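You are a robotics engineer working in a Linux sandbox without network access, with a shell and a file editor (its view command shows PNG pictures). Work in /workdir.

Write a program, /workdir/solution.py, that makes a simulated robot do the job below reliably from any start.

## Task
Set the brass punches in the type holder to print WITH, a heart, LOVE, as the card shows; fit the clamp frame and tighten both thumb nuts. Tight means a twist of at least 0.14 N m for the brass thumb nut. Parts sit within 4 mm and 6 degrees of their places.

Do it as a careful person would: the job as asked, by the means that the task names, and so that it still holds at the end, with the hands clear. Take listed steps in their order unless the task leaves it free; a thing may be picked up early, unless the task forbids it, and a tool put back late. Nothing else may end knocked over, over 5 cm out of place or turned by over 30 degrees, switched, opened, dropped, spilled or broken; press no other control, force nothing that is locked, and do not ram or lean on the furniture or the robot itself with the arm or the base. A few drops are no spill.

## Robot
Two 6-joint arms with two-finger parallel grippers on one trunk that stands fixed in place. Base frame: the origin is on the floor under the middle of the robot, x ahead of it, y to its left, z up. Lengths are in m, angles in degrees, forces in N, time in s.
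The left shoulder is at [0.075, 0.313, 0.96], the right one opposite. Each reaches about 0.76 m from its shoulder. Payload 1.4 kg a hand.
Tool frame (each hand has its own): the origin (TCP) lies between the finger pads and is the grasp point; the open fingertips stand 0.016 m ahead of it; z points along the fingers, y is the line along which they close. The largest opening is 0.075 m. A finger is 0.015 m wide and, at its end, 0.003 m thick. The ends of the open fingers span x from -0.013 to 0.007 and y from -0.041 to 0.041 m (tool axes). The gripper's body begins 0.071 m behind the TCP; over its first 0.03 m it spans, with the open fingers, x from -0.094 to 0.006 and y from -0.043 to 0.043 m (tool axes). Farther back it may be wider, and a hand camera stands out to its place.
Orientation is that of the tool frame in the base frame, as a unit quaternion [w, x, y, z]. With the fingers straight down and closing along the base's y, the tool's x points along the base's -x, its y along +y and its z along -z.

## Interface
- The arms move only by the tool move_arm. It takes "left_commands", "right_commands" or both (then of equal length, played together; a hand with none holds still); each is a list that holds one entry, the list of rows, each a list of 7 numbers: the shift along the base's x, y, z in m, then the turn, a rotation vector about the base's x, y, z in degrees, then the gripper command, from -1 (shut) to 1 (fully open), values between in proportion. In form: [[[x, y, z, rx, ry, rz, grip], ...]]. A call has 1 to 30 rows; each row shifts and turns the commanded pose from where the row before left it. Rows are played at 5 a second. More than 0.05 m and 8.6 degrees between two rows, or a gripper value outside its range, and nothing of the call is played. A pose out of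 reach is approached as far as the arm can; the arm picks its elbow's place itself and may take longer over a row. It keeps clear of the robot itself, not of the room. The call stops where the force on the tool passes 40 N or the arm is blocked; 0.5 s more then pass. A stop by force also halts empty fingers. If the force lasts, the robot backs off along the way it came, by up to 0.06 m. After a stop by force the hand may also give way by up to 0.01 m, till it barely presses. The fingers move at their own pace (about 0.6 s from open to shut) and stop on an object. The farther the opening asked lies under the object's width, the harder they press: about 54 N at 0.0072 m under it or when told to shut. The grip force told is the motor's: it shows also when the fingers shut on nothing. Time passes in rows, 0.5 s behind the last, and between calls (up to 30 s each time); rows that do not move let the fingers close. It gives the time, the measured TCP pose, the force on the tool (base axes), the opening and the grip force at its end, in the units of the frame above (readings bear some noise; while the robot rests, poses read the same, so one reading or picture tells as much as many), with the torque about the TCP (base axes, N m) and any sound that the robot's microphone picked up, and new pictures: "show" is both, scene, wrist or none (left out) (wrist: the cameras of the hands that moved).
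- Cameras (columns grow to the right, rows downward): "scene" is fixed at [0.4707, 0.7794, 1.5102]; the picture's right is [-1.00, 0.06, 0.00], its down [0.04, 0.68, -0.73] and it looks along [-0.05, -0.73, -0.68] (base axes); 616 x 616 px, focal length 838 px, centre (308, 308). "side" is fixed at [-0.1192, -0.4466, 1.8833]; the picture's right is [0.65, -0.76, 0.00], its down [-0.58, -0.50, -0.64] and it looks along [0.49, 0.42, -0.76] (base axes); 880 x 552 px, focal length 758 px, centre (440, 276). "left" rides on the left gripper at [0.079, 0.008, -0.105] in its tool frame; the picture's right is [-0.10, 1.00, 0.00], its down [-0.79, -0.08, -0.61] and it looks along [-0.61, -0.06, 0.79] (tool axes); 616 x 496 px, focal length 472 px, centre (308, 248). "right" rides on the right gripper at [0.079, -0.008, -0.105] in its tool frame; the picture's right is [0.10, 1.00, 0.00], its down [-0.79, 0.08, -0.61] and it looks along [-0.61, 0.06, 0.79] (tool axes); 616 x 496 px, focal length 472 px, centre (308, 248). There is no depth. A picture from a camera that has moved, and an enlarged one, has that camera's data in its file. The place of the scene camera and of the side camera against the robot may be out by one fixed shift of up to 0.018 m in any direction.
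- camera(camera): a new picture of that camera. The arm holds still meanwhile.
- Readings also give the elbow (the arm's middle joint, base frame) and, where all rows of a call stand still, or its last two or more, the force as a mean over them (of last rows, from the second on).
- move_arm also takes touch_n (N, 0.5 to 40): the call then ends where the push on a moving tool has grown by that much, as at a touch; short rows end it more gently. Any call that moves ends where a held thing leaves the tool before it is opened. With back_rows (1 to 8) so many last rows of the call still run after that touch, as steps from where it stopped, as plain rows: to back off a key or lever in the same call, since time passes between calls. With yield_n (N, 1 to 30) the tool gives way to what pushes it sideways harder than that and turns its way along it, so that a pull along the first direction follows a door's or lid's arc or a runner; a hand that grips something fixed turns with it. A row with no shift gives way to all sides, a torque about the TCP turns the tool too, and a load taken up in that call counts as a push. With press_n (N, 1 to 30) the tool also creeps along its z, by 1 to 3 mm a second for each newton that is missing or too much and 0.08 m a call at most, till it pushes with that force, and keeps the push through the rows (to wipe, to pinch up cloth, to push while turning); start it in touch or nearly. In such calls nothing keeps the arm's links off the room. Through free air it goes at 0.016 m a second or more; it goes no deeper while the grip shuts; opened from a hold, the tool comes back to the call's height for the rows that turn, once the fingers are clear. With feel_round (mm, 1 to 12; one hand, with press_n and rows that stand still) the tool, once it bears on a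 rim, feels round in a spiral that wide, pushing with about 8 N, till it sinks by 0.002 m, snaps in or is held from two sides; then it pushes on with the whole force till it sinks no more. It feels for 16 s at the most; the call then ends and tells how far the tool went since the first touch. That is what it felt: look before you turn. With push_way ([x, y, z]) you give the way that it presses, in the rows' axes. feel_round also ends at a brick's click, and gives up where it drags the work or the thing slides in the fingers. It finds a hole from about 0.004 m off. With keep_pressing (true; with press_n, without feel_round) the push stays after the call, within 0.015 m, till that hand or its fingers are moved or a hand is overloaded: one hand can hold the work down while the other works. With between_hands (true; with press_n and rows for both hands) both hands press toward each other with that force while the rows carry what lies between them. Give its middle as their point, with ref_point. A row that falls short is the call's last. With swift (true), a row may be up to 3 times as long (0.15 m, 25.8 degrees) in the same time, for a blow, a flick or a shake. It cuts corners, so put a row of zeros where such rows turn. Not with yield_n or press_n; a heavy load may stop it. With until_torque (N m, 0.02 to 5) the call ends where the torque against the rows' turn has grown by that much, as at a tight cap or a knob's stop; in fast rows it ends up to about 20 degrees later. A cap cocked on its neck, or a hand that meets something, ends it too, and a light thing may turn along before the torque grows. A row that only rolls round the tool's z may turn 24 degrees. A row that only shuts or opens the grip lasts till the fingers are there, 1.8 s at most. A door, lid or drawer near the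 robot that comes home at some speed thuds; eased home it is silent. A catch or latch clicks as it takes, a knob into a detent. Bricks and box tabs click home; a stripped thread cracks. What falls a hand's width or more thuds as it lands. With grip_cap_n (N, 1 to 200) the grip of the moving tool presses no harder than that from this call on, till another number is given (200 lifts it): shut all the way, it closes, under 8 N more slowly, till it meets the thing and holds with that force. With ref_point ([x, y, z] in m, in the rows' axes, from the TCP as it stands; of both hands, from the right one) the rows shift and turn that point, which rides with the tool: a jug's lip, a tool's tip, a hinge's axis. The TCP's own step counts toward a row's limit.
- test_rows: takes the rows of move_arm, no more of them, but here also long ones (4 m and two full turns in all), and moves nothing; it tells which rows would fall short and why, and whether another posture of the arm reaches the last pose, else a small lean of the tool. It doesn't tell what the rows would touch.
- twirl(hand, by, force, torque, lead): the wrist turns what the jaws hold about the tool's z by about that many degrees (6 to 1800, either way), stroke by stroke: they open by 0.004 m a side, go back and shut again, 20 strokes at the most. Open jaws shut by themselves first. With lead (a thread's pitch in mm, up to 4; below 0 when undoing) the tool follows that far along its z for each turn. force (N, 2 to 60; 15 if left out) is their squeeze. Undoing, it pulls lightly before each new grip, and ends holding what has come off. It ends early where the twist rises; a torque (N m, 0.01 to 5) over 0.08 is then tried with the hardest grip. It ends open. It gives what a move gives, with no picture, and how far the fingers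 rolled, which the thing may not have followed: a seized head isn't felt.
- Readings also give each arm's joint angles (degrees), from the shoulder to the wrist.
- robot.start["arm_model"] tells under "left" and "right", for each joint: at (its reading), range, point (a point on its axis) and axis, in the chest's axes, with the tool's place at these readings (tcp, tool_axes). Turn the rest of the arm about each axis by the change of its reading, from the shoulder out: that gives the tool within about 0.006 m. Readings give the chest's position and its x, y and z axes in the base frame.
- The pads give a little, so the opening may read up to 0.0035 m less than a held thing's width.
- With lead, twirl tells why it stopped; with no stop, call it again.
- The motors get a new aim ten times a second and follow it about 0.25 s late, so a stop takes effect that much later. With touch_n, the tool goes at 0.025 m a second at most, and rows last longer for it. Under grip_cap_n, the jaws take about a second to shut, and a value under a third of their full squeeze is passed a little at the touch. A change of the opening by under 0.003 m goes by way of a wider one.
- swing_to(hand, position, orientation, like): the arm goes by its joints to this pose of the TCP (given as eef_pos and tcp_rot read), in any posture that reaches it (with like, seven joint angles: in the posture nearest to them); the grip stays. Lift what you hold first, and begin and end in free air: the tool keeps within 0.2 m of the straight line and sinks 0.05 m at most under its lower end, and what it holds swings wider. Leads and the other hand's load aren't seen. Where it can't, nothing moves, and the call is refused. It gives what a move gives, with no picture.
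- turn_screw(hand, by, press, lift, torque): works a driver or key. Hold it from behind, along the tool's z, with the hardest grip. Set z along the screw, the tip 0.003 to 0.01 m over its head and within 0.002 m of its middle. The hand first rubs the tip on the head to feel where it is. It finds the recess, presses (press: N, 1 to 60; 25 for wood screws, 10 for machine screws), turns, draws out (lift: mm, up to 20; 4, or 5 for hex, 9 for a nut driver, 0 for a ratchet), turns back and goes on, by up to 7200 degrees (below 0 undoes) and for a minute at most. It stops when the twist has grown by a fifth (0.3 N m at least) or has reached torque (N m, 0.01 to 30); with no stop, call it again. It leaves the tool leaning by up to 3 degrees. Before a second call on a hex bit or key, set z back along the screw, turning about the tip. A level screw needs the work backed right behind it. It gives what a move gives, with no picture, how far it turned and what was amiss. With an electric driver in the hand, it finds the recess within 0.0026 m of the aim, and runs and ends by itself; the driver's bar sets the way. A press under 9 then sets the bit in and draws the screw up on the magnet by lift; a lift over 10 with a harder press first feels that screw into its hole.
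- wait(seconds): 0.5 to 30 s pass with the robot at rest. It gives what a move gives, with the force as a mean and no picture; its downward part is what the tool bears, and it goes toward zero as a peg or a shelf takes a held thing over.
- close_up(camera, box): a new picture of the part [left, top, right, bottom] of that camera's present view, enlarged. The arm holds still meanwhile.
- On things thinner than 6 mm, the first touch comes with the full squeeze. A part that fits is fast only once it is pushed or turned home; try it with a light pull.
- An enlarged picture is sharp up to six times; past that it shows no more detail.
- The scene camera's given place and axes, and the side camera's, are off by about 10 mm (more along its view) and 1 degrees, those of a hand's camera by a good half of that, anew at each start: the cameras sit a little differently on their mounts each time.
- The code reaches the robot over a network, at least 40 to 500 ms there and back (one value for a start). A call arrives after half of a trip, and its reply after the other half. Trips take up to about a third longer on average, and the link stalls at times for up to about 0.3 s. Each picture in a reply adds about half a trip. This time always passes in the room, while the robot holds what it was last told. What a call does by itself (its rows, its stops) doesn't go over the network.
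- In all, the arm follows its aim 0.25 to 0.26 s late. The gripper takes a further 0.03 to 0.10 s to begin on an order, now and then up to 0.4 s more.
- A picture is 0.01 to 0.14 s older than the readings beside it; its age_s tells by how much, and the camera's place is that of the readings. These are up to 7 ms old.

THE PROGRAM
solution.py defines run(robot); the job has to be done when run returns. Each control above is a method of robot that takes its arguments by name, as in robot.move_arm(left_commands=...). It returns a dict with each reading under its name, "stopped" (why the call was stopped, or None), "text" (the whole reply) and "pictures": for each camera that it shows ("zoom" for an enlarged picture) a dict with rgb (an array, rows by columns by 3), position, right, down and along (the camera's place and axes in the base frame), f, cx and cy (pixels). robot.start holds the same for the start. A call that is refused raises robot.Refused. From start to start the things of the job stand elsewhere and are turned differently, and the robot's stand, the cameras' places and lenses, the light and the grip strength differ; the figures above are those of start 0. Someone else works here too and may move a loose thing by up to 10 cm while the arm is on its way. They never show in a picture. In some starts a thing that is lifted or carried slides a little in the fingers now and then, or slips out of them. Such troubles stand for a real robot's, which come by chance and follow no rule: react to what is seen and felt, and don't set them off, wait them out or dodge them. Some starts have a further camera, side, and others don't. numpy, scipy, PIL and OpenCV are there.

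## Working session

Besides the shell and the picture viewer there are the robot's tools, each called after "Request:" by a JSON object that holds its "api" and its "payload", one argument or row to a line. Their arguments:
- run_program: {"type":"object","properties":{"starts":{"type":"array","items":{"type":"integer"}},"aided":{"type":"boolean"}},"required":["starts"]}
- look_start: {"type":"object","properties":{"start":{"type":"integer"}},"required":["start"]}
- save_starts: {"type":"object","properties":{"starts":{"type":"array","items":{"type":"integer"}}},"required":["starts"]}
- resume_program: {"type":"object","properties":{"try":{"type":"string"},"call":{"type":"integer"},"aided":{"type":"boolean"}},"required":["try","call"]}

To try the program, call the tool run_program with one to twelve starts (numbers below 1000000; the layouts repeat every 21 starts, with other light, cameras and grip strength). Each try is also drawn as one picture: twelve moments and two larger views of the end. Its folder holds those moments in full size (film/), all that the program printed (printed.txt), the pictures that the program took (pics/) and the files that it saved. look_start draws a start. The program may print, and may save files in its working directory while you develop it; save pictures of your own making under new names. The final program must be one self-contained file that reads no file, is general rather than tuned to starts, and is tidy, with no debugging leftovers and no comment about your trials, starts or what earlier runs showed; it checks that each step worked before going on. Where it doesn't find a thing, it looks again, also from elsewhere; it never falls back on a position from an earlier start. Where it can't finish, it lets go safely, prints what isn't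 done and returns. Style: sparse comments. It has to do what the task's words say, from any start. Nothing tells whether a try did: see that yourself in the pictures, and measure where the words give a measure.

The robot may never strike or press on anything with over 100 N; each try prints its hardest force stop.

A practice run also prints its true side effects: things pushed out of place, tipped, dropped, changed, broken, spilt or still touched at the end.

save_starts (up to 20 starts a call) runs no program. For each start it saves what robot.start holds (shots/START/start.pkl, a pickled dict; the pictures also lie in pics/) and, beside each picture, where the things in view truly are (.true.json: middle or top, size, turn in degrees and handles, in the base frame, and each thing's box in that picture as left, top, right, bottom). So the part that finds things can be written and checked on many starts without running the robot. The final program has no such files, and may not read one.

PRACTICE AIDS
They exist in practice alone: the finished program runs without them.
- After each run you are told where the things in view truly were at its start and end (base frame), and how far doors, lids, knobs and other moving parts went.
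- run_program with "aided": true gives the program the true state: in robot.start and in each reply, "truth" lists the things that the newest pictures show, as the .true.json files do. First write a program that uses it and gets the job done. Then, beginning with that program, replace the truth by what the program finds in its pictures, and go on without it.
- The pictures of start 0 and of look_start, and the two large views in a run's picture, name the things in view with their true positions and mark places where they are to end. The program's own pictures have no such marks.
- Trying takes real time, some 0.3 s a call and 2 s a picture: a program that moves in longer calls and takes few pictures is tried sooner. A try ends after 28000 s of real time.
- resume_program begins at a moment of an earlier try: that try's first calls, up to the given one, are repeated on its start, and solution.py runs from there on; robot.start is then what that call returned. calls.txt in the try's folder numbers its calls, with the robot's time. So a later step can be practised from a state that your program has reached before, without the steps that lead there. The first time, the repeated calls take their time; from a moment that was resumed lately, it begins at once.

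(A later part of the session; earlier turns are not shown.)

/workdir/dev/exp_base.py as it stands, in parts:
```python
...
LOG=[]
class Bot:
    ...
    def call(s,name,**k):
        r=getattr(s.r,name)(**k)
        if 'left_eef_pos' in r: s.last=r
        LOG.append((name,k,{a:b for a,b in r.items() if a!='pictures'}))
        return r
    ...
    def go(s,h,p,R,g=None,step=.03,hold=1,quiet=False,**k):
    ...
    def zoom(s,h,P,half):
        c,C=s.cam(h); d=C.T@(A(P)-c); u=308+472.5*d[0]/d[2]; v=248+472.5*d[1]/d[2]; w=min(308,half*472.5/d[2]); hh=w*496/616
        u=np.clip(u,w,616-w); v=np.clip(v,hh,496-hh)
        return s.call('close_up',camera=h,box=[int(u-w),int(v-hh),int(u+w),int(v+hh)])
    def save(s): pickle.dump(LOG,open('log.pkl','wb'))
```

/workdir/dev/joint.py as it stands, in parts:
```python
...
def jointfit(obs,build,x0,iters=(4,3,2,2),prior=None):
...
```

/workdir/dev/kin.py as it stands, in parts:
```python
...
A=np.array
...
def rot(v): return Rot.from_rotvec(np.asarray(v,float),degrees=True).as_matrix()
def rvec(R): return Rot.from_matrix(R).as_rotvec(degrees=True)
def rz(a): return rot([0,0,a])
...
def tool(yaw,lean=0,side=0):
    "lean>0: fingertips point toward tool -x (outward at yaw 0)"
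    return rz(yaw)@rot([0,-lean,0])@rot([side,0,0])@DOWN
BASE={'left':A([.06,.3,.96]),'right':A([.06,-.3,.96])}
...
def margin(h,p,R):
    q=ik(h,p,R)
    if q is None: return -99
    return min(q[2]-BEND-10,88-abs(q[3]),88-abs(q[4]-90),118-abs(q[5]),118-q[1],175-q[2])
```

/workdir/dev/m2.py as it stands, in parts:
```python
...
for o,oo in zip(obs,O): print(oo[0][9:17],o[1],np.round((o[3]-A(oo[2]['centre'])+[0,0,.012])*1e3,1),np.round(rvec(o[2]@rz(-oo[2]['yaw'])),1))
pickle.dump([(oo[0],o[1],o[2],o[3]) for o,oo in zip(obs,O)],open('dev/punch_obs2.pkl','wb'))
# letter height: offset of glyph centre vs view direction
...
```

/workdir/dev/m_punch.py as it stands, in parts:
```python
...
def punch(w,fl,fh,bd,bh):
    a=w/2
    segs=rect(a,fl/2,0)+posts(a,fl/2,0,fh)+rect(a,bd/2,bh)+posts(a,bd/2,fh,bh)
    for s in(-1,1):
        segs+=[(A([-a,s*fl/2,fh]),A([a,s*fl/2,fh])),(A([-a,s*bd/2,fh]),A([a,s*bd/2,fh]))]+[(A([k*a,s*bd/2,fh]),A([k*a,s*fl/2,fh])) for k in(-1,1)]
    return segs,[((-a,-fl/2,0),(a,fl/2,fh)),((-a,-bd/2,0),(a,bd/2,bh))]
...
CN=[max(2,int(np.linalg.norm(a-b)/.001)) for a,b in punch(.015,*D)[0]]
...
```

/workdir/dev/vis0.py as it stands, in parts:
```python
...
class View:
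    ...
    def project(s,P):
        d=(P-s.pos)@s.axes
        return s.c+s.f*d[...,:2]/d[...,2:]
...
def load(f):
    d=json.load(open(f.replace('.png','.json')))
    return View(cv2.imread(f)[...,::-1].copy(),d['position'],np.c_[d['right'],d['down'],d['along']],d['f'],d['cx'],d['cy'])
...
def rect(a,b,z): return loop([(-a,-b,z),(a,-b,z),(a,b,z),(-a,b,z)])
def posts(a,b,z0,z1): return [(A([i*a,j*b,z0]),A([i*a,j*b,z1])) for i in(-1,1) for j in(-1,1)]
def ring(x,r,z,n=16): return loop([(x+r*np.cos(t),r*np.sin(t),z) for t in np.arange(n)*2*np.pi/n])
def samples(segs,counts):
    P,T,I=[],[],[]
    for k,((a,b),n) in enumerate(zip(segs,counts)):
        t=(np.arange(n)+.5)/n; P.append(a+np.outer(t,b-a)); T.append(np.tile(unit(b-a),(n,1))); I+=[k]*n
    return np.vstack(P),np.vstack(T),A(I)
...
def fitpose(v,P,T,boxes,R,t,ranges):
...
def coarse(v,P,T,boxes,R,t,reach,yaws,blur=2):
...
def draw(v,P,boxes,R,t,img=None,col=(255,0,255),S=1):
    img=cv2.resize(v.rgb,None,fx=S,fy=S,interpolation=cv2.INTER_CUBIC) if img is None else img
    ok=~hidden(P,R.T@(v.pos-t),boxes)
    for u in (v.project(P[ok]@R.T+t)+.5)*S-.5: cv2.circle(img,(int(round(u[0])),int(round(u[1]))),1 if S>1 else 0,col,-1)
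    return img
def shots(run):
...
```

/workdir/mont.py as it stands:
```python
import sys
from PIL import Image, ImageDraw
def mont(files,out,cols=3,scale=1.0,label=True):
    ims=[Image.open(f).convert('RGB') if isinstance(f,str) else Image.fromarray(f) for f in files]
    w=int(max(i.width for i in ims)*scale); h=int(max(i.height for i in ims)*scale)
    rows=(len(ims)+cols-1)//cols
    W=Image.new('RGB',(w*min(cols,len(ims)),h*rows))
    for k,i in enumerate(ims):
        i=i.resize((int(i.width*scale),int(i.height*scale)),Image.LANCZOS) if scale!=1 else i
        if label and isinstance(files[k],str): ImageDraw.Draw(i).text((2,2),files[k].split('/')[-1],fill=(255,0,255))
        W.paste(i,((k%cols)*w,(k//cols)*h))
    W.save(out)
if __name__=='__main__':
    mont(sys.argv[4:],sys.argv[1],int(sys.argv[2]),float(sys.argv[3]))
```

```bash
cd /workdir; cat > dev/m3.py <<'E'
from m_punch import *
from joint import *
import m_punch
O=pickle.load(open('dev/punch_obs2.pkl','rb'))
names=sorted({o[1] for o in O})
W0=dict(zip(names,A([15.8,18.06,12.86,16.2,8.93,11.97,19.4,17.4,13.96,14.94,21.55])*1e-3))
def build(k,x):
    segs,bx=punch(x[3+names.index(k)],.026,*x[:3]); P,T,_=samples(segs,CN); return P,T,bx
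x0=[.006,.018,.022]+[W0[n] for n in names]
obs=[[load(o[0]),o[1],o[2],o[3]] for o in O]
ims=[];ex=[]
for f,n,c,ly in (('runs/006_start13/pics/010_zoom.png','letter v punch',[0.41, 0.26, 0.767],1),('runs/006_start13/pics/027_zoom.png','letter o punch',[0.522, 0.063, 0.769],1),
   ('runs/003_start0/pics/034_zoom.png','letter i punch',[0.543, 0.3, 0.764],1),('runs/003_start0/pics/031_zoom.png','letter e punch',[0.451, 0.236, 0.766],1),('runs/003_start0/pics/031_zoom.png','letter t punch',[0.46, 0.216, 0.772],0)):
    v=load(f); P,T,bx=build(n,x0); P0=P-[0,0,.012]; bx0=[(A(a)-[0,0,.012],A(b)-[0,0,.012]) for a,b in bx]
    R,t=coarse(v,P0,T,bx0,rot([0,90*ly,0]),A(c)+[0,0,-.005],.02,range(0,360,4) if ly else range(-100,-80,3),4); t=t-R@[0,0,.012]
    R,t,q=fitpose(v,P,T,bx,R,t,[12,8,6,4,3]); print(n,q); ex.append([v,n,R,t])
obs+=ex
x,sd=jointfit(obs,build,x0,(6,4,3,2,2))
print(np.round(x[:3]*1e3,2),np.round(sd[:3]*1e3,2)); print({n.split()[-2]:round(float(w)*1e3,2) for n,w in zip(names,x[3:])})
for v,n,R,t in ex:
    P,T,bx=build(n,x); im=draw(v,P,bx,R,t,S=2)
    for z in (.024,): draw(v,samples(rect(W0[n]/2-.001,.007,z),[10]*4)[0],[],R,t,im,(0,255,255),2)
    u=(v.project(t+R@[0,0,.012])*2).astype(int); ims.append(im[max(0,u[1]-300):u[1]+300,max(0,u[0]-300):u[0]+300])
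mont(ims,'v/a.png',3,1)
pickle.dump([(oo[0],o[1],o[2],o[3]) for o,oo in zip(obs,O)],open('dev/punch_obs3.pkl','wb'))
E
python3 dev/m3.py
```

```text
letter v punch 0.7675296664237976
letter o punch 0.7344070076942444
letter i punch 0.829007089138031
letter e punch 0.8074682950973511
letter t punch 0.584700882434845
median |e| 0.16842921749053363
[ 6.1  18.03 22.07] [0.02 0.01 0.03]
{'heart': 15.78, 'a': 18.06, 'e': 12.93, 'h': 16.46, 'i': 8.95, 'l': 11.97, 'n': 19.47, 'o': 17.5, 't': 13.99, 'v': 14.98, 'w': 21.53}
```

View /workdir/v/a.png

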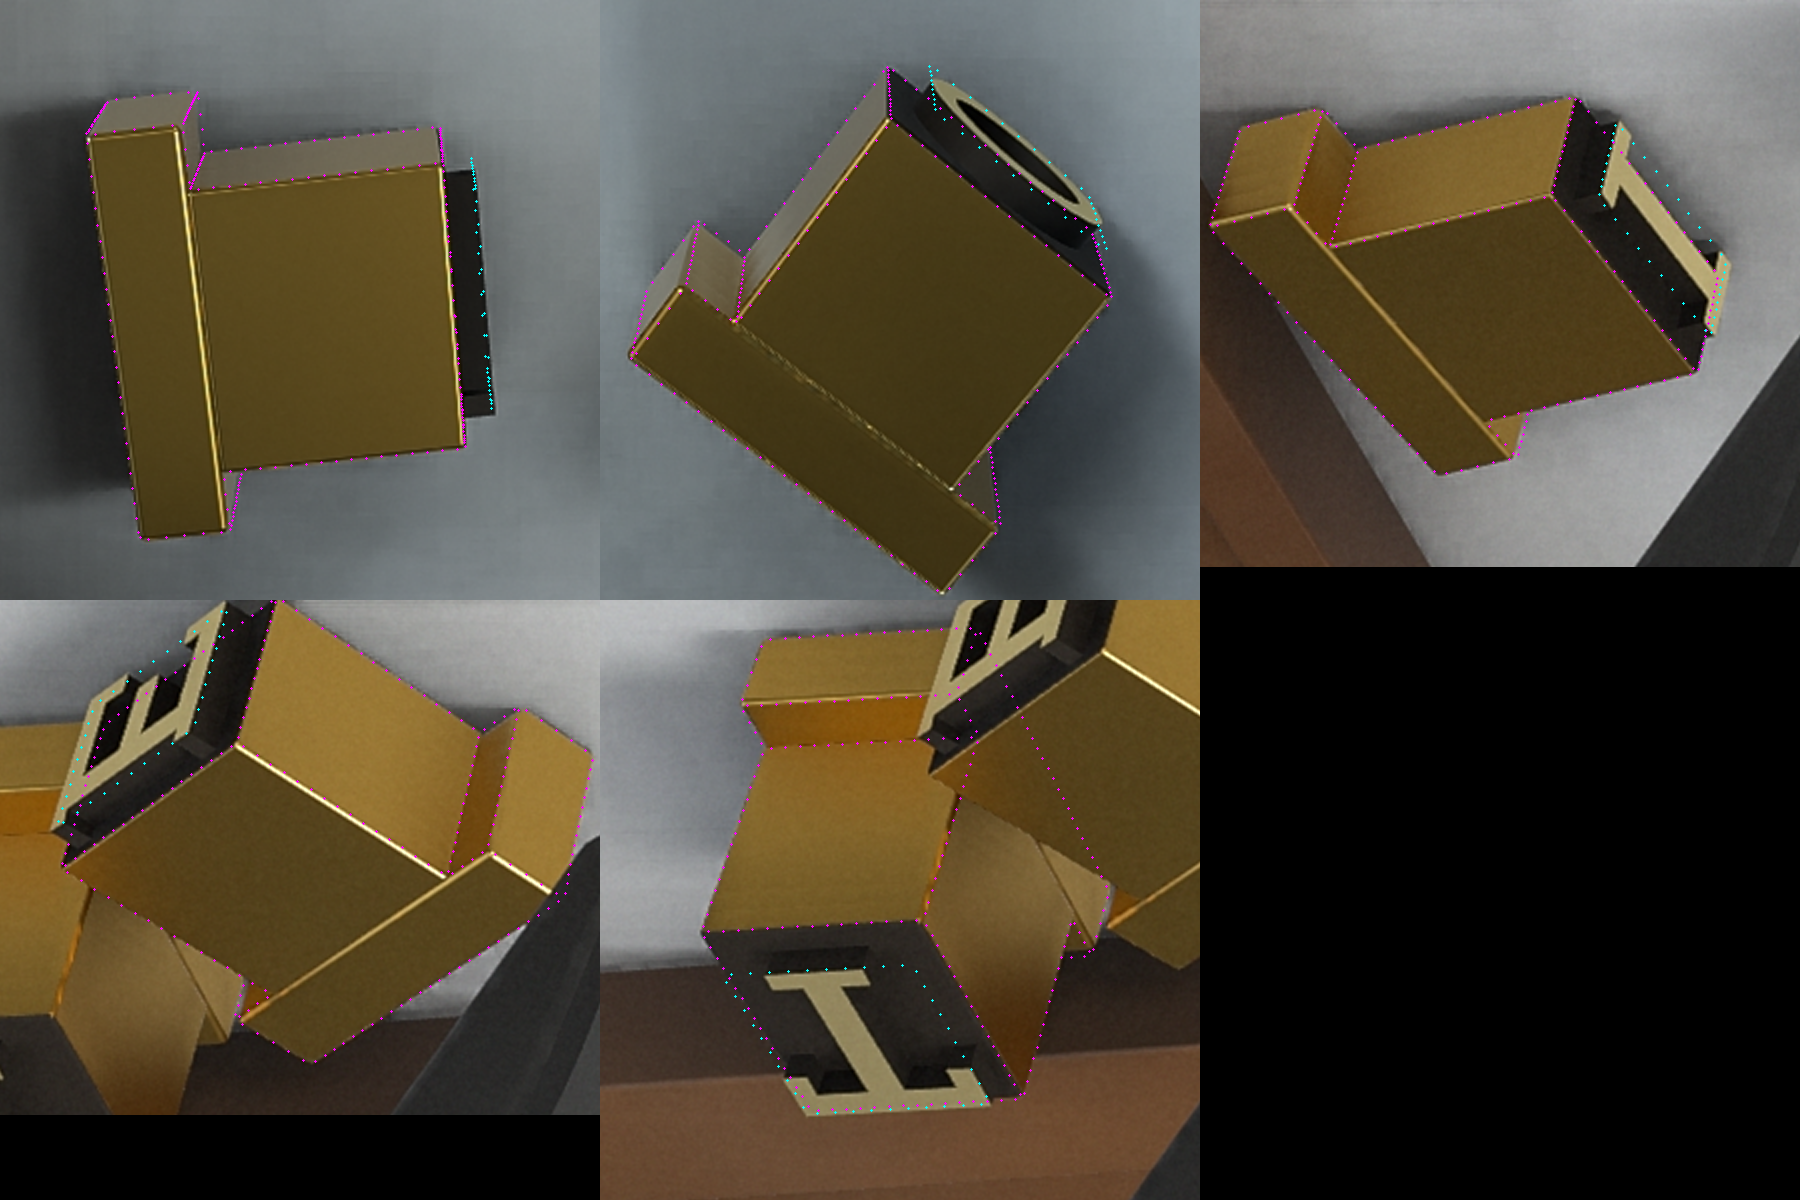

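```bash
cd /workdir
cat > dev/e3.py <<'E'
def viewpose(h,P,dist,off=22,yaw0=None,lean0=0):
    best=None
    az=np.degrees(np.arctan2(*(A(P)-BASE[h])[1::-1]))
    for dy in range(-110,111,10):
        for lean in range(-20,41,5):
            R=tool(az+dy,lean)
            d=A([-np.sin(np.radians(off)),0,np.cos(np.radians(off))])
            p=A(P)-R@(d*dist+A([.079,0,-.105]))
            if p[2]<.82 or margin(h,p,R)<8: continue
            c=abs(lean-lean0)+abs(dy-(yaw0 or 0))*(.5 if yaw0 is not None else .1)
            if best is None or c<best[0]: best=(c,p,R)
    return best and best[1:]
def run(robot):
    b=Bot(robot)
    park={'left':(A([.25,.45,.93]),tool(0)),'right':(A([.25,-.4,.93]),tool(0))}
    for h in park: b.go(h,*park[h],step=.04,hold=0,quiet=True)
    r=b.call('camera',camera='scene')
    for t in r['truth']: b.T.setdefault(t['name'],t)
    def shot(h,n,P,dist,y0,half,l0=0):
        v=viewpose(h,P,dist,22,y0,l0)
        if not v: return
        b.go(h,*v,step=.04,hold=0,quiet=True); b.zoom(h,P,half); print('SHOT',len(LOG),n)
    B=A(b.T['letter n punch']['centre'])
    for y0 in (-50,0,50): shot('left','letter f punch',B+[.062,0,0],.19,y0,.035)
    b.go('left',*park['left'],step=.04,hold=0,quiet=True)
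    for n in ('type holder','clamp frame'):
        t=b.T[n]; ax=rz(t['yaw'])[:,0]; c=A(t['centre'])
        for s,y0,l0 in ((1,70,10),(-1,-70,10),(1,-60,5),(-1,40,15),(1,0,25),(-1,0,0)):
            shot('right',n,c+s*.085*ax,.19,y0,.045,l0)
        shot('right',n,c,.3,0,.2,10)
    b.go('right',[.33,-.05,.93],tool(0),step=.04,hold=0,quiet=True)
    for yaw in (0,-40,60):
        b.go('right',[.33,-.1,.9],tool(yaw),step=.04,hold=0,quiet=True)
        if yaw==0: b.go('left',[.36,.25,.93],tool(-90,35),step=.04,hold=0,quiet=True)
        b.call('camera',camera='left')
    b.save()
E
cat dev/kin.py dev/exp_base.py dev/e3.py > solution.py
cat > dev/glyph.py <<'E'
from vis0 import *
import sys; sys.path.insert(0,'.')
from mont import mont
O=pickle.load(open('dev/punch_obs3.pkl','rb'))
S=40; g=(np.arange(26*S)-13*S+.5)/S*1e-3; X,Y=np.meshgrid(g,-g)
W=dict(w=21.5,i=9,t=14,h=16.5,heart=15.8,l=12,o=17.5,v=15,e=13,a=18,n=19.5)
acc={}
for f,n,R,t in O:
    v=load(f); k=n.split()[-2]
    uv=v.project(np.stack([X,Y,0*X+.024],-1)@R.T+t).astype(np.float32); L=cv2.remap(v.lab,uv[...,0],uv[...,1],cv2.INTER_LINEAR)
    ins=(abs(X)<W[k]/2e3-.0002)&(abs(Y)<.0078); b=L[...,2]+.3*L[...,0]; lo,hi=np.percentile(b[ins],[10,92])
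    acc.setdefault(k,[]).append(np.clip((b-lo)/(hi-lo),0,1)*ins)
ims=[]
for k,a in acc.items():
    m=np.mean(a,0); bw=(m>.5).astype(np.uint8); nl,lb,st,_=cv2.connectedComponentsWithStats(bw); bw=(lb==1+st[1:,4].argmax()).astype(np.uint8)
    cs,_=cv2.findContours(bw,cv2.RETR_CCOMP,cv2.CHAIN_APPROX_NONE)
    im=cv2.cvtColor((m*255).astype(np.uint8),cv2.COLOR_GRAY2RGB)
    out=[]
    for c in cs:
        if len(c)<100: continue
        p=cv2.approxPolyDP(c,4 if k in('o','heart') else 8,True); cv2.polylines(im,[p],True,(255,0,0),3); p=p[:,0]
        out.append([(int(round(((x+.5)/S-13)*10)),int(round((13-(y+.5)/S)*10))) for x,y in p])
    print(k,out); ims.append(im[180:-180])
mont(ims,'v/a.png',4,.4)
E
python3 dev/glyph.py
```

```text
heart [[(45, 57), (35, 60), (22, 58), (11, 52), (2, 41), (0, 40), (-5, 46), (-15, 55), (-24, 59), (-35, 60), (-45, 57), (-55, 50), (-63, 39), (-66, 24), (-63, 12), (-58, 2), (-44, -13), (-12, -42), (0, -60), (14, -41), (54, -3), (64, 13), (67, 25), (64, 37), (58, 48)]]
t [[(61, 71), (-61, 70), (-60, 32), (-46, 32), (-43, 49), (-14, 49), (-12, 47), (-12, -54), (-15, -57), (-31, -58), (-30, -72), (30, -71), (30, -57), (15, -57), (12, -54), (13, 47), (15, 50), (44, 49), (46, 33), (60, 32)]]
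w [[(104, 71), (59, 71), (59, 59), (66, 54), (40, -31), (11, 44), (-1, 43), (-9, 45), (-40, -31), (-65, 54), (-59, 60), (-60, 71), (-104, 72), (-104, 59), (-92, 57), (-89, 54), (-53, -70), (-29, -70), (0, 6), (29, -69), (52, -71), (89, 54), (92, 57), (104, 59)]]
e [[(-55, 71), (-57, 35), (-55, 32), (-42, 32), (-39, 50), (24, 48), (24, 12), (-28, 11), (-31, -8), (-28, -11), (22, -11), (25, -29), (22, -49), (-39, -49), (-41, -33), (-55, -31), (-57, -70), (58, -71), (59, -58), (48, -54), (49, 55), (59, 58), (59, 70)]]
l [[(54, 71), (11, 71), (8, 69), (8, 57), (19, 53), (18, -49), (-34, -50), (-36, -33), (-50, -32), (-51, -72), (54, -71), (55, -60), (45, -57), (43, -48), (44, 52), (46, 55), (55, 57)]]
i [[(-31, 71), (-32, 57), (-12, 54), (-12, -54), (-14, -57), (-32, -57), (-33, -71), (32, -72), (32, -58), (15, -57), (12, -54), (12, 52), (14, 56), (33, 57), (33, 70)]]
a [[(88, -56), (75, -54), (16, 71), (-8, 72), (-69, -54), (-85, -56), (-87, -68), (-84, -71), (-43, -71), (-41, -58), (-44, -54), (-32, -35), (40, -35), (49, -54), (47, -59), (48, -71), (88, -71)], [(3, 43), (28, -13), (-23, -12)]]
n [[(-89, 71), (-89, 58), (-78, 57), (-76, 54), (-75, -70), (-51, -70), (57, 41), (58, -53), (56, -56), (45, -56), (44, -69), (63, -71), (91, -69), (91, -57), (78, -53), (77, 71), (53, 71), (-55, -40), (-56, 54), (-44, 58), (-43, 71)]]
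o [[(-4, 72), (-24, 68), (-34, 64), (-45, 58), (-57, 47), (-66, 35), (-72, 23), (-75, 11), (-76, -1), (-73, -20), (-68, -32), (-61, -43), (-53, -52), (-40, -61), (-25, -68), (-11, -71), (1, -72), (28, -66), (43, -59), (52, -51), (62, -40), (70, -23), (73, -11), (74, 3), (72, 19), (67, 31), (60, 42), (51, 52), (42, 59), (26, 67), (10, 71)], [(-2, 51), (16, 48), (31, 38), (41, 26), (48, 6), (46, -16), (43, -24), (35, -35), (20, -46), (10, -50), (0, -52), (-17, -48), (-33, -39), (-45, -23), (-50, -4), (-48, 15), (-43, 26), (-37, 35), (-29, 42), (-15, 49)]]
v [[(70, 71), (26, 70), (25, 58), (30, 55), (-1, -34), (-31, 52), (-27, 58), (-27, 70), (-71, 70), (-72, 57), (-56, 53), (-12, -72), (12, -70), (56, 54), (71, 57)]]
h [[(-73, 70), (-73, 57), (-62, 55), (-62, -55), (-72, -58), (-72, -71), (-27, -71), (-27, -58), (-38, -54), (-38, -13), (-34, -11), (39, -12), (40, -55), (30, -58), (29, -70), (74, -71), (75, -58), (65, -57), (64, -53), (64, 54), (74, 57), (74, 71), (29, 70), (29, 58), (40, 54), (40, 12), (32, 10), (-37, 11), (-38, 53), (-28, 57), (-27, 70)]]
```

View /workdir/v/a.png

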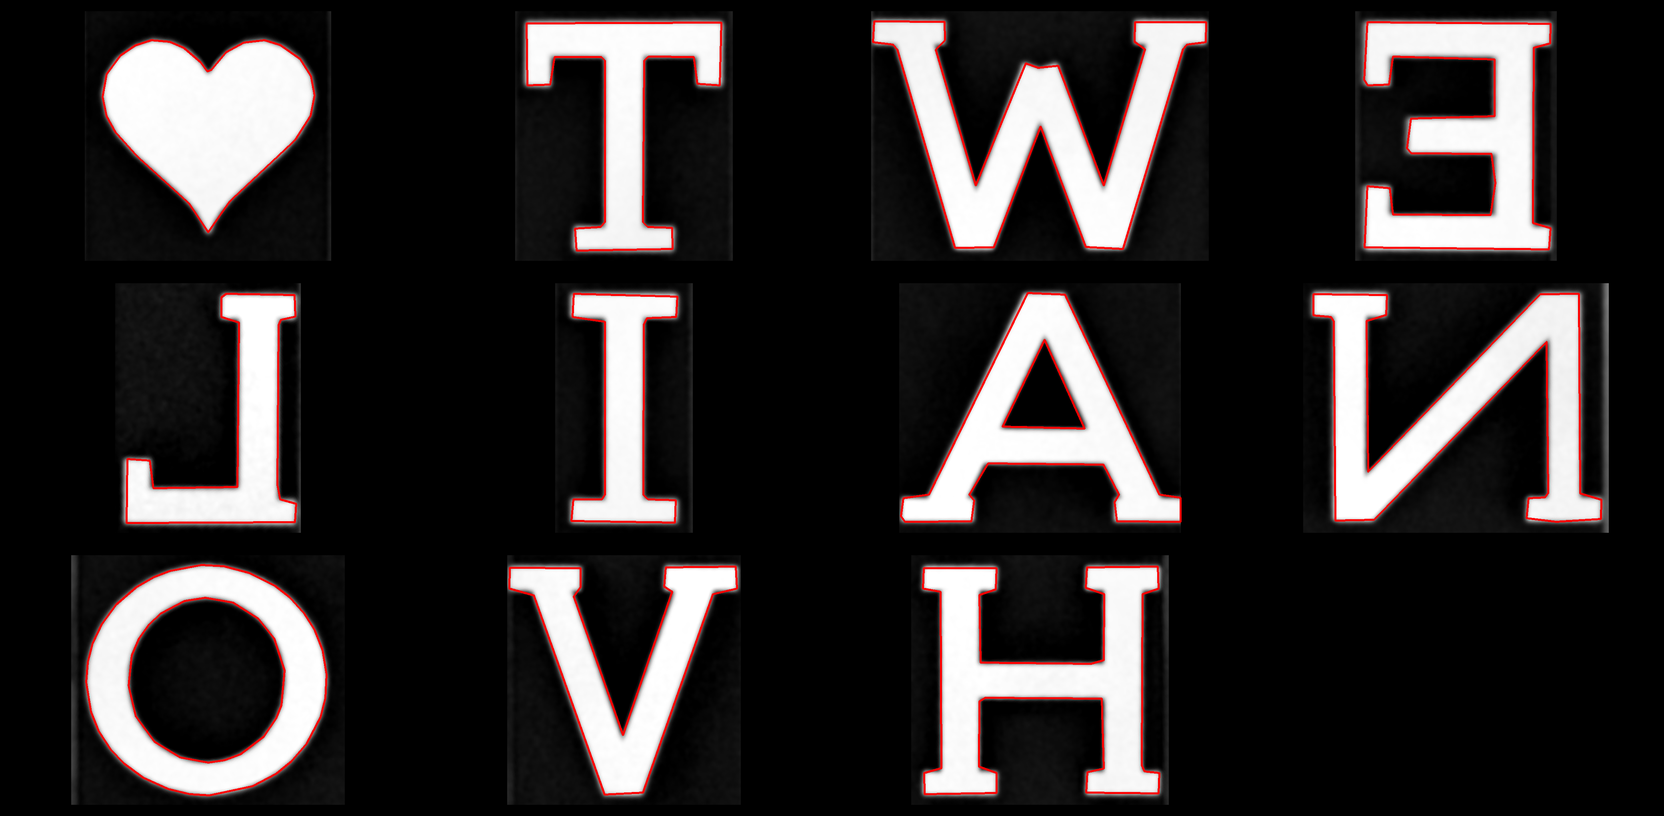

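Request:
{"api": "run_program", "payload": {
  "starts": [8,10],
  "aided": true
}}

```text
start 8: the program ran to its end; ended at 66 s after 46 calls; force stops 0; side effects: none; picture: runs/007_start8/film.png
truly, at the start (base frame, m): type holder middle [0.456, -0.083, 0.775], turned 95.0 degrees; letter w punch middle [0.307, 0.025, 0.772], turned -166.0 degrees; letter i punch middle [0.407, 0.248, 0.772], turned 30.0 degrees; letter t punch middle [0.442, 0.069, 0.783], turned 166.0 degrees; letter h punch middle [0.308, 0.119, 0.772], turned 17.0 degrees; heart punch middle [0.5, 0.28, 0.772], turned -101.0 degrees; letter l punch middle [0.351, 0.133, 0.782], turned -133.0 degrees; letter o punch middle [0.317, 0.265, 0.772], turned -179.0 degrees; letter v punch middle [0.364, 0.244, 0.772], turned 98.0 degrees; letter e punch middle [0.363, 0.347, 0.772], turned -122.0 degrees; clamp frame middle [0.38, -0.072, 0.774], turned -90.0 degrees; brass thumb nut middle [0.343, -0.229, 0.765], turned 50.0 degrees; brass thumb nut middle [0.548, 0.018, 0.765], turned 98.0 degrees; frame rest middle [0.38, -0.072, 0.766], turned -90.0 degrees; letter n punch middle [0.418, 0.131, 0.78], turned -90.0 degrees; type board middle [0.418, 0.15, 0.765], turned -90.0 degrees
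truly, at the end (base frame, m): type holder middle [0.456, -0.083, 0.775], turned 95.0 degrees; letter w punch middle [0.307, 0.025, 0.772], turned -166.0 degrees; letter i punch middle [0.407, 0.248, 0.772], turned 30.0 degrees; letter t punch middle [0.442, 0.069, 0.783], turned 166.0 degrees; letter h punch middle [0.308, 0.119, 0.772], turned 17.0 degrees; heart punch middle [0.5, 0.28, 0.772], turned -101.0 degrees; letter l punch middle [0.351, 0.133, 0.782], turned -133.0 degrees; letter o punch middle [0.317, 0.265, 0.772], turned -179.0 degrees; letter v punch middle [0.364, 0.244, 0.772], turned 98.0 degrees; letter e punch middle [0.363, 0.347, 0.772], turned -122.0 degrees; clamp frame middle [0.38, -0.072, 0.774], turned -90.0 degrees; brass thumb nut middle [0.343, -0.229, 0.765], turned 50.0 degrees; brass thumb nut middle [0.548, 0.018, 0.765], turned 98.0 degrees; frame rest middle [0.38, -0.072, 0.766], turned -90.0 degrees; letter a punch middle [0.48, 0.207, 0.78], turned -90.0 degrees; letter n punch middle [0.418, 0.131, 0.78], turned -90.0 degrees
SHOT 5 letter f punch
SHOT 7 letter f punch
SHOT 9 letter f punch
SHOT 12 type holder
SHOT 14 type holder
SHOT 16 type holder
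SHOT 18 type holder
SHOT 20 type holder
SHOT 22 type holder
SHOT 24 type holder
SHOT 26 clamp frame
SHOT 28 clamp frame
SHOT 30 clamp frame
SHOT 32 clamp frame
SHOT 34 clamp frame
SHOT 36 clamp frame
SHOT 38 clamp frame

start 10: the program ran to its end; ended at 67 s after 46 calls; force stops 0; side effects: none; picture: runs/007_start10/film.png
truly, at the start (base frame, m): type holder middle [0.519, -0.069, 0.775], turned -90.0 degrees; letter w punch middle [0.515, 0.3, 0.772], turned 101.0 degrees; letter i punch middle [0.562, 0.288, 0.772], turned -13.0 degrees; letter t punch middle [0.589, -0.02, 0.772], turned -15.0 degrees; letter h punch middle [0.447, 0.089, 0.783], turned 118.0 degrees; heart punch middle [0.354, 0.078, 0.772], turned -128.0 degrees; letter l punch middle [0.426, 0.251, 0.772], turned -169.0 degrees; letter o punch middle [0.342, 0.175, 0.771], turned 88.0 degrees; letter v punch middle [0.407, 0.293, 0.772], turned -93.0 degrees; letter e punch middle [0.467, 0.275, 0.772], turned -49.0 degrees; clamp frame middle [0.442, -0.081, 0.774], turned -91.0 degrees; brass thumb nut middle [0.372, -0.07, 0.765], turned -41.0 degrees; brass thumb nut middle [0.388, -0.27, 0.765], turned 169.0 degrees; frame rest middle [0.442, -0.081, 0.766], turned -91.0 degrees; letter n punch middle [0.468, 0.131, 0.78], turned -90.0 degrees; type board middle [0.468, 0.15, 0.765], turned -90.0 degrees
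truly, at the end (base frame, m): type holder middle [0.519, -0.069, 0.775], turned -90.0 degrees; letter w punch middle [0.515, 0.3, 0.772], turned 101.0 degrees; letter i punch middle [0.562, 0.288, 0.772], turned -13.0 degrees; letter t punch middle [0.589, -0.02, 0.772], turned -15.0 degrees; letter h punch middle [0.447, 0.089, 0.783], turned 118.0 degrees; heart punch middle [0.354, 0.078, 0.772], turned -128.0 degrees; letter l punch middle [0.426, 0.251, 0.772], turned -169.0 degrees; letter o punch middle [0.342, 0.175, 0.771], turned 88.0 degrees; letter v punch middle [0.407, 0.293, 0.772], turned -93.0 degrees; letter e punch middle [0.467, 0.275, 0.772], turned -49.0 degrees; clamp frame middle [0.442, -0.081, 0.774], turned -91.0 degrees; brass thumb nut middle [0.372, -0.07, 0.765], turned -41.0 degrees; brass thumb nut middle [0.388, -0.27, 0.765], turned 169.0 degrees; frame rest middle [0.442, -0.081, 0.766], turned -91.0 degrees; letter n punch middle [0.468, 0.131, 0.78], turned -90.0 degrees; type board middle [0.468, 0.15, 0.765], turned -90.0 degrees
SHOT 5 letter f punch
SHOT 7 letter f punch
SHOT 9 letter f punch
SHOT 12 type holder
SHOT 14 type holder
SHOT 16 type holder
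SHOT 18 type holder
SHOT 20 type holder
SHOT 22 type holder
SHOT 24 type holder
SHOT 26 clamp frame
SHOT 28 clamp frame
SHOT 30 clamp frame
SHOT 32 clamp frame
SHOT 34 clamp frame
SHOT 36 clamp frame
SHOT 38 clamp frame
```

```bash
cd /workdir; Z=($(ls runs/007_start8/pics/*zoom.png)); L=($(ls runs/007_start8/pics/*left.png)); python3 mont.py v/a.png 3 1 ${Z[1]} ${Z[3]} ${Z[4]} ${Z[7]} ${Z[10]} ${Z[14]} ${L[1]} ${L[2]} ${L[3]}
```

```text
(no output)
```

View /workdir/v/a.png

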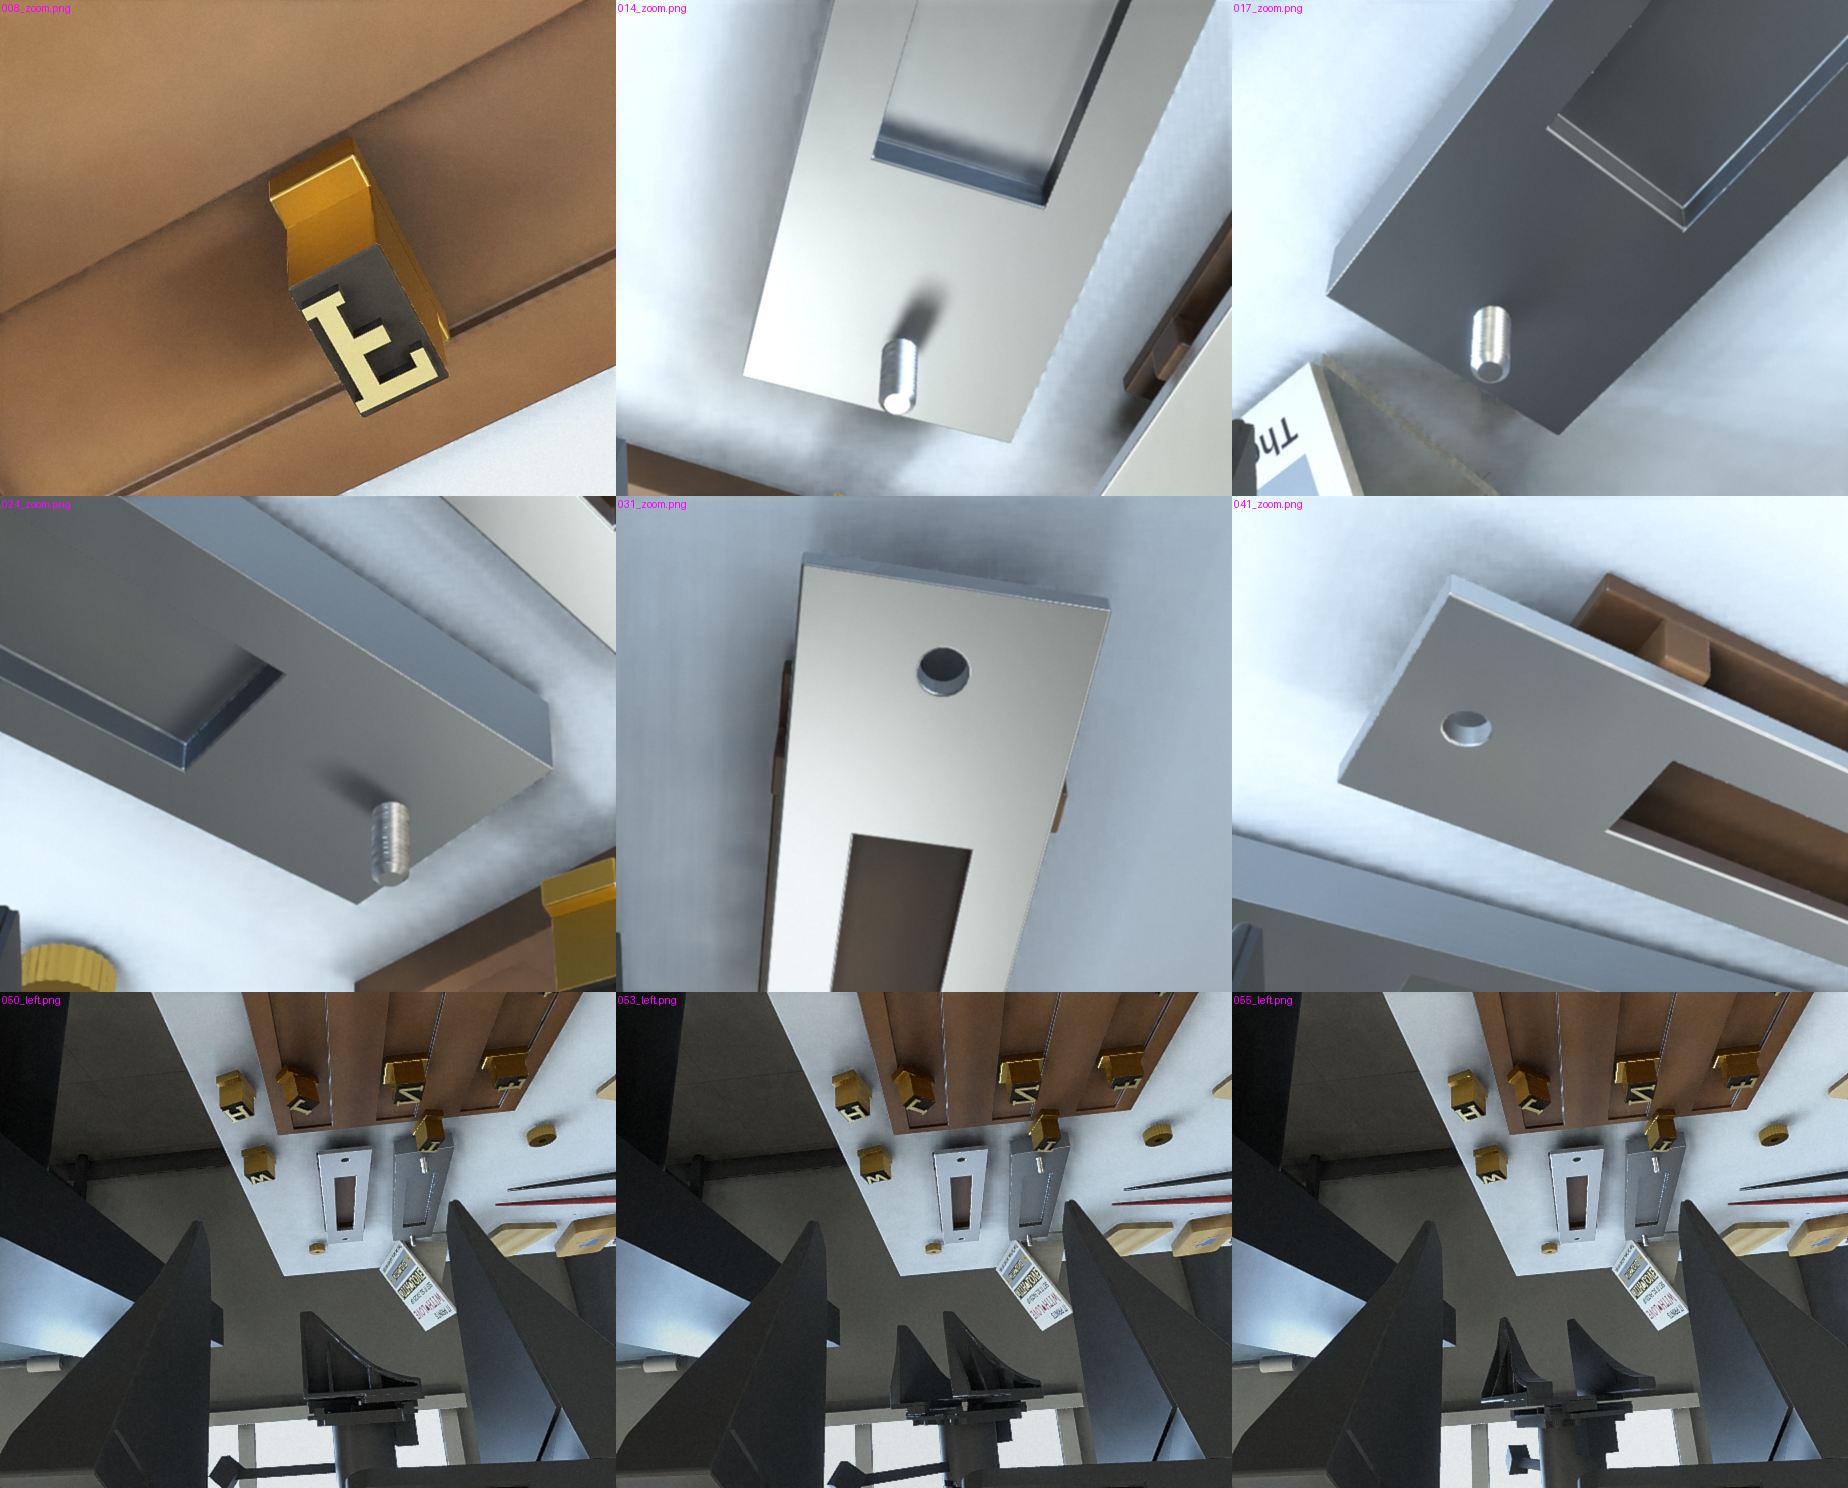

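```bash
cd /workdir; cat > dev/m4.py <<'E'
from joint import *
import sys; sys.path.insert(0,'.')
from mont import mont
def holder(x):
    L=.113; W,H,pl,pw,pz,sx,sz,sr=x
    segs=rect(L,W,H)+rect(L,W,0)+posts(L,W,0,H)+rect(pl,pw,H)+rect(pl,pw,pz)+posts(pl,pw,pz,H)+ring(sx,.003,H,8)+ring(-sx,.003,H,8)+ring(sx,sr,sz,8)+ring(-sx,sr,sz,8)
    bx=[((-L,-W,0),(L,W,pz)),((-L,-W,0),(L,-pw,H)),((-L,pw,0),(L,W,H)),((-L,-W,0),(-pl,W,H)),((pl,-W,0),(L,W,H))]+[((s*sx-.0021,-.0021,0),(s*sx+.0021,.0021,sz-.001)) for s in(-1,1)]
    return segs,bx
def frame(x):
    L=.113; W,H,pl,pw,sx,sr=x
    segs=rect(L,W,H)+rect(L,W,0)+posts(L,W,0,H)+rect(pl,pw,H)+rect(pl,pw,0)+posts(pl,pw,0,H)+ring(sx,sr,H,12)+ring(-sx,sr,H,12)
    bx=[((-L,-W,0),(L,-pw,H)),((-L,pw,0),(L,W,H)),((-L,-W,0),(-pl,W,H)),((pl,-W,0),(L,W,H))]
    return segs,bx
def fingermask(v,h):
    pass
if __name__=='__main__':
  ims=[]
  for name,fn,x0,z0 in(('type holder',holder,[.024,.014,.068,.0135,.008,.098,.0295,.002],.76),('clamp frame',frame,[.022,.004,.068,.0095,.098,.0035],.772)):
    CN=[max(1,int(np.linalg.norm(a-b)/.0015)) for a,b in fn(x0)[0]]
    def build(k,x):
        segs,bx=fn(x); P,T,_=samples(segs,CN); return P,T,bx
    obs=[];info=[]
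    for run in ('runs/007_start8','runs/007_start10','runs/006_start1','runs/006_start8','runs/006_start13'):
        for f,n,t,c in shots(run):
            if n!=name: continue
            v=load(f); P,T,bx=build(0,x0); t0=A([*t['centre'][:2],z0])
            bl=max(1.5,.0008*v.f/.2)
            R,tt=coarse(v,P,T,bx,rz(t['yaw']),t0,.016,[-3,-1.5,0,1.5,3],bl)
            R,tt,q=fitpose(v,P,T,bx,R,tt,[int(bl*k)+2 for k in(3,2,1.5,1,.5,.3)])
            if q>.4 and abs(rvec(R@rz(-t['yaw']))).max()<5: obs.append([v,0,R,tt]); info.append((f,t,t0,q))
    x,sd=jointfit(obs,build,x0,(8,6,4,3,2,2))
    print(name,len(obs),np.round(x*1e3,2),np.round(sd*1e3,2))
    for o,(f,t,t0,q) in zip(obs,info):
        print(f[5:],round(q,2),np.round((o[3]-t0)*1e3,1),np.round(rvec(o[2]@rz(-t['yaw'])),1))
    for o in obs[:12:2][:4]: ims.append(draw(o[0],build(0,x)[0],build(0,x)[2],o[2],o[3],S=2))
  mont(ims,'v/a.png',4,.4)
E
python3 dev/m4.py
```

```text
median |e| 0.1588178773674195
type holder 24 [23.91 14.31 68.43 13.49  8.71 98.77 29.19  1.88] [0.02 0.06 0.03 0.01 0.06 0.07 0.14 0.06]
007_start8/pics/014_zoom.png 0.58 [ -3.1   8.8 -12.3] [3.9 2.6 1.1]
007_start8/pics/019_zoom.png 0.66 [3.2 0.3 1. ] [-0.9  5.9  0.9]
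007_start8/pics/021_zoom.png 0.58 [  2.2   9.6 -11. ] [-1.5 -0.1  0.8]
007_start8/pics/024_zoom.png 0.48 [ 7.   8.8 -1.6] [0.2 2.2 1.8]
007_start8/pics/026_zoom.png 0.73 [  1.3   4.7 -10.4] [-0.3  0.7  1.4]
007_start8/pics/028_zoom.png 0.75 [ 4.9  5.2 -9.3] [-0.5  0.8  1.1]
007_start10/pics/014_zoom.png 0.79 [-2.2  1.7 10.1] [ 0.6 -2.3 -0.2]
007_start10/pics/017_zoom.png 0.43 [ 4.3 14.   5.8] [-0.6 -2.5 -3.4]
007_start10/pics/019_zoom.png 0.51 [ 8.3  7.1 -4.3] [-4.4  1.6 -1.5]
007_start10/pics/022_zoom.png 0.49 [-4.3  7.2  6.7] [-0.1  1.1 -0.1]
007_start10/pics/024_zoom.png 0.51 [ 0.7  9.  10.8] [ 1.1 -1.4 -0.1]
007_start10/pics/029_zoom.png 0.82 [ 0.9 11.2 12.5] [ 1.4 -2.2 -0.1]
006_start1/pics/032_zoom.png 0.71 [-1.9 -1.7 -1.6] [2.8 4.1 0.3]
006_start1/pics/034_zoom.png 0.87 [-6.7  8.1  0.3] [2.  1.7 0.2]
006_start1/pics/037_zoom.png 0.76 [ 4.7  4.  -3.8] [ 1.4 -4.1 -0.4]
006_start1/pics/039_zoom.png 0.77 [-6.7 -1.2 -0.4] [-0.7 -4.5 -0.3]
006_start8/pics/033_zoom.png 0.71 [ 4.6  5.4 -9.3] [-0.5  0.5  1.1]
006_start8/pics/035_zoom.png 0.85 [-2.9  6.7 -6.8] [-1.   1.5  1.2]
006_start8/pics/038_zoom.png 0.75 [  3.1  -2.5 -10.5] [ 0.6 -1.1  1.1]
006_start8/pics/040_zoom.png 0.57 [ 0.1  1.6 -8.2] [-0.2  1.7  1.5]
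006_start13/pics/033_zoom.png 0.77 [  4.6 -11.4   0.7] [-3.1 -1.6  1.2]
006_start13/pics/036_zoom.png 0.94 [ 8.6 -8.3  2.7] [-2.8 -2.8  1.5]
006_start13/pics/038_zoom.png 0.85 [ 5.9 -9.9  0.7] [-2.6 -0.5  1.4]
006_start13/pics/041_zoom.png 0.76 [10.  -4.6  8. ] [-2.4 -0.9  1.9]
median |e| 0.15913549773608424
clamp frame 12 [21.81  3.76 68.25  9.73 98.2   3.53] [0.06 0.04 0.12 0.03 0.09 0.05]
007_start8/pics/033_zoom.png 0.66 [4.2 1.3 0.1] [-0.3  5.5  1.1]
007_start8/pics/041_zoom.png 0.67 [ 11.8   8.3 -14.4] [-1.3 -1.2  0.2]
007_start8/pics/045_zoom.png 0.51 [-1.5  4.3 -0.8] [-1.  -0.3  0.8]
007_start10/pics/031_zoom.png 0.51 [-2.2  3.4  5.3] [ 2.2 -1.6 -0.2]
007_start10/pics/034_zoom.png 0.56 [ 4.1 14.   2.2] [ 1.3 -4.2 -0.1]
007_start10/pics/036_zoom.png 0.54 [ 9.   6.4 -2.7] [-1.4 -0.1 -0.9]
007_start10/pics/039_zoom.png 0.49 [-5.5 14.2  3.4] [-0.3 -1.6 -0.4]
007_start10/pics/041_zoom.png 0.66 [2.6 8.3 7. ] [1.4 1.  0.1]
007_start10/pics/043_zoom.png 0.43 [-5.6 12.2  7.2] [-0.4 -2.8 -1.4]
006_start1/pics/042_zoom.png 0.78 [-2.8 -1.9  3.4] [-0.3 -0.2 -1.6]
006_start8/pics/045_zoom.png 0.82 [-2.5  4.1 -7.3] [-2.2 -0.1  1.5]
006_start13/pics/046_zoom.png 0.78 [11.9 -3.5  8.1] [-4.1 -1.3  1.4]
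```

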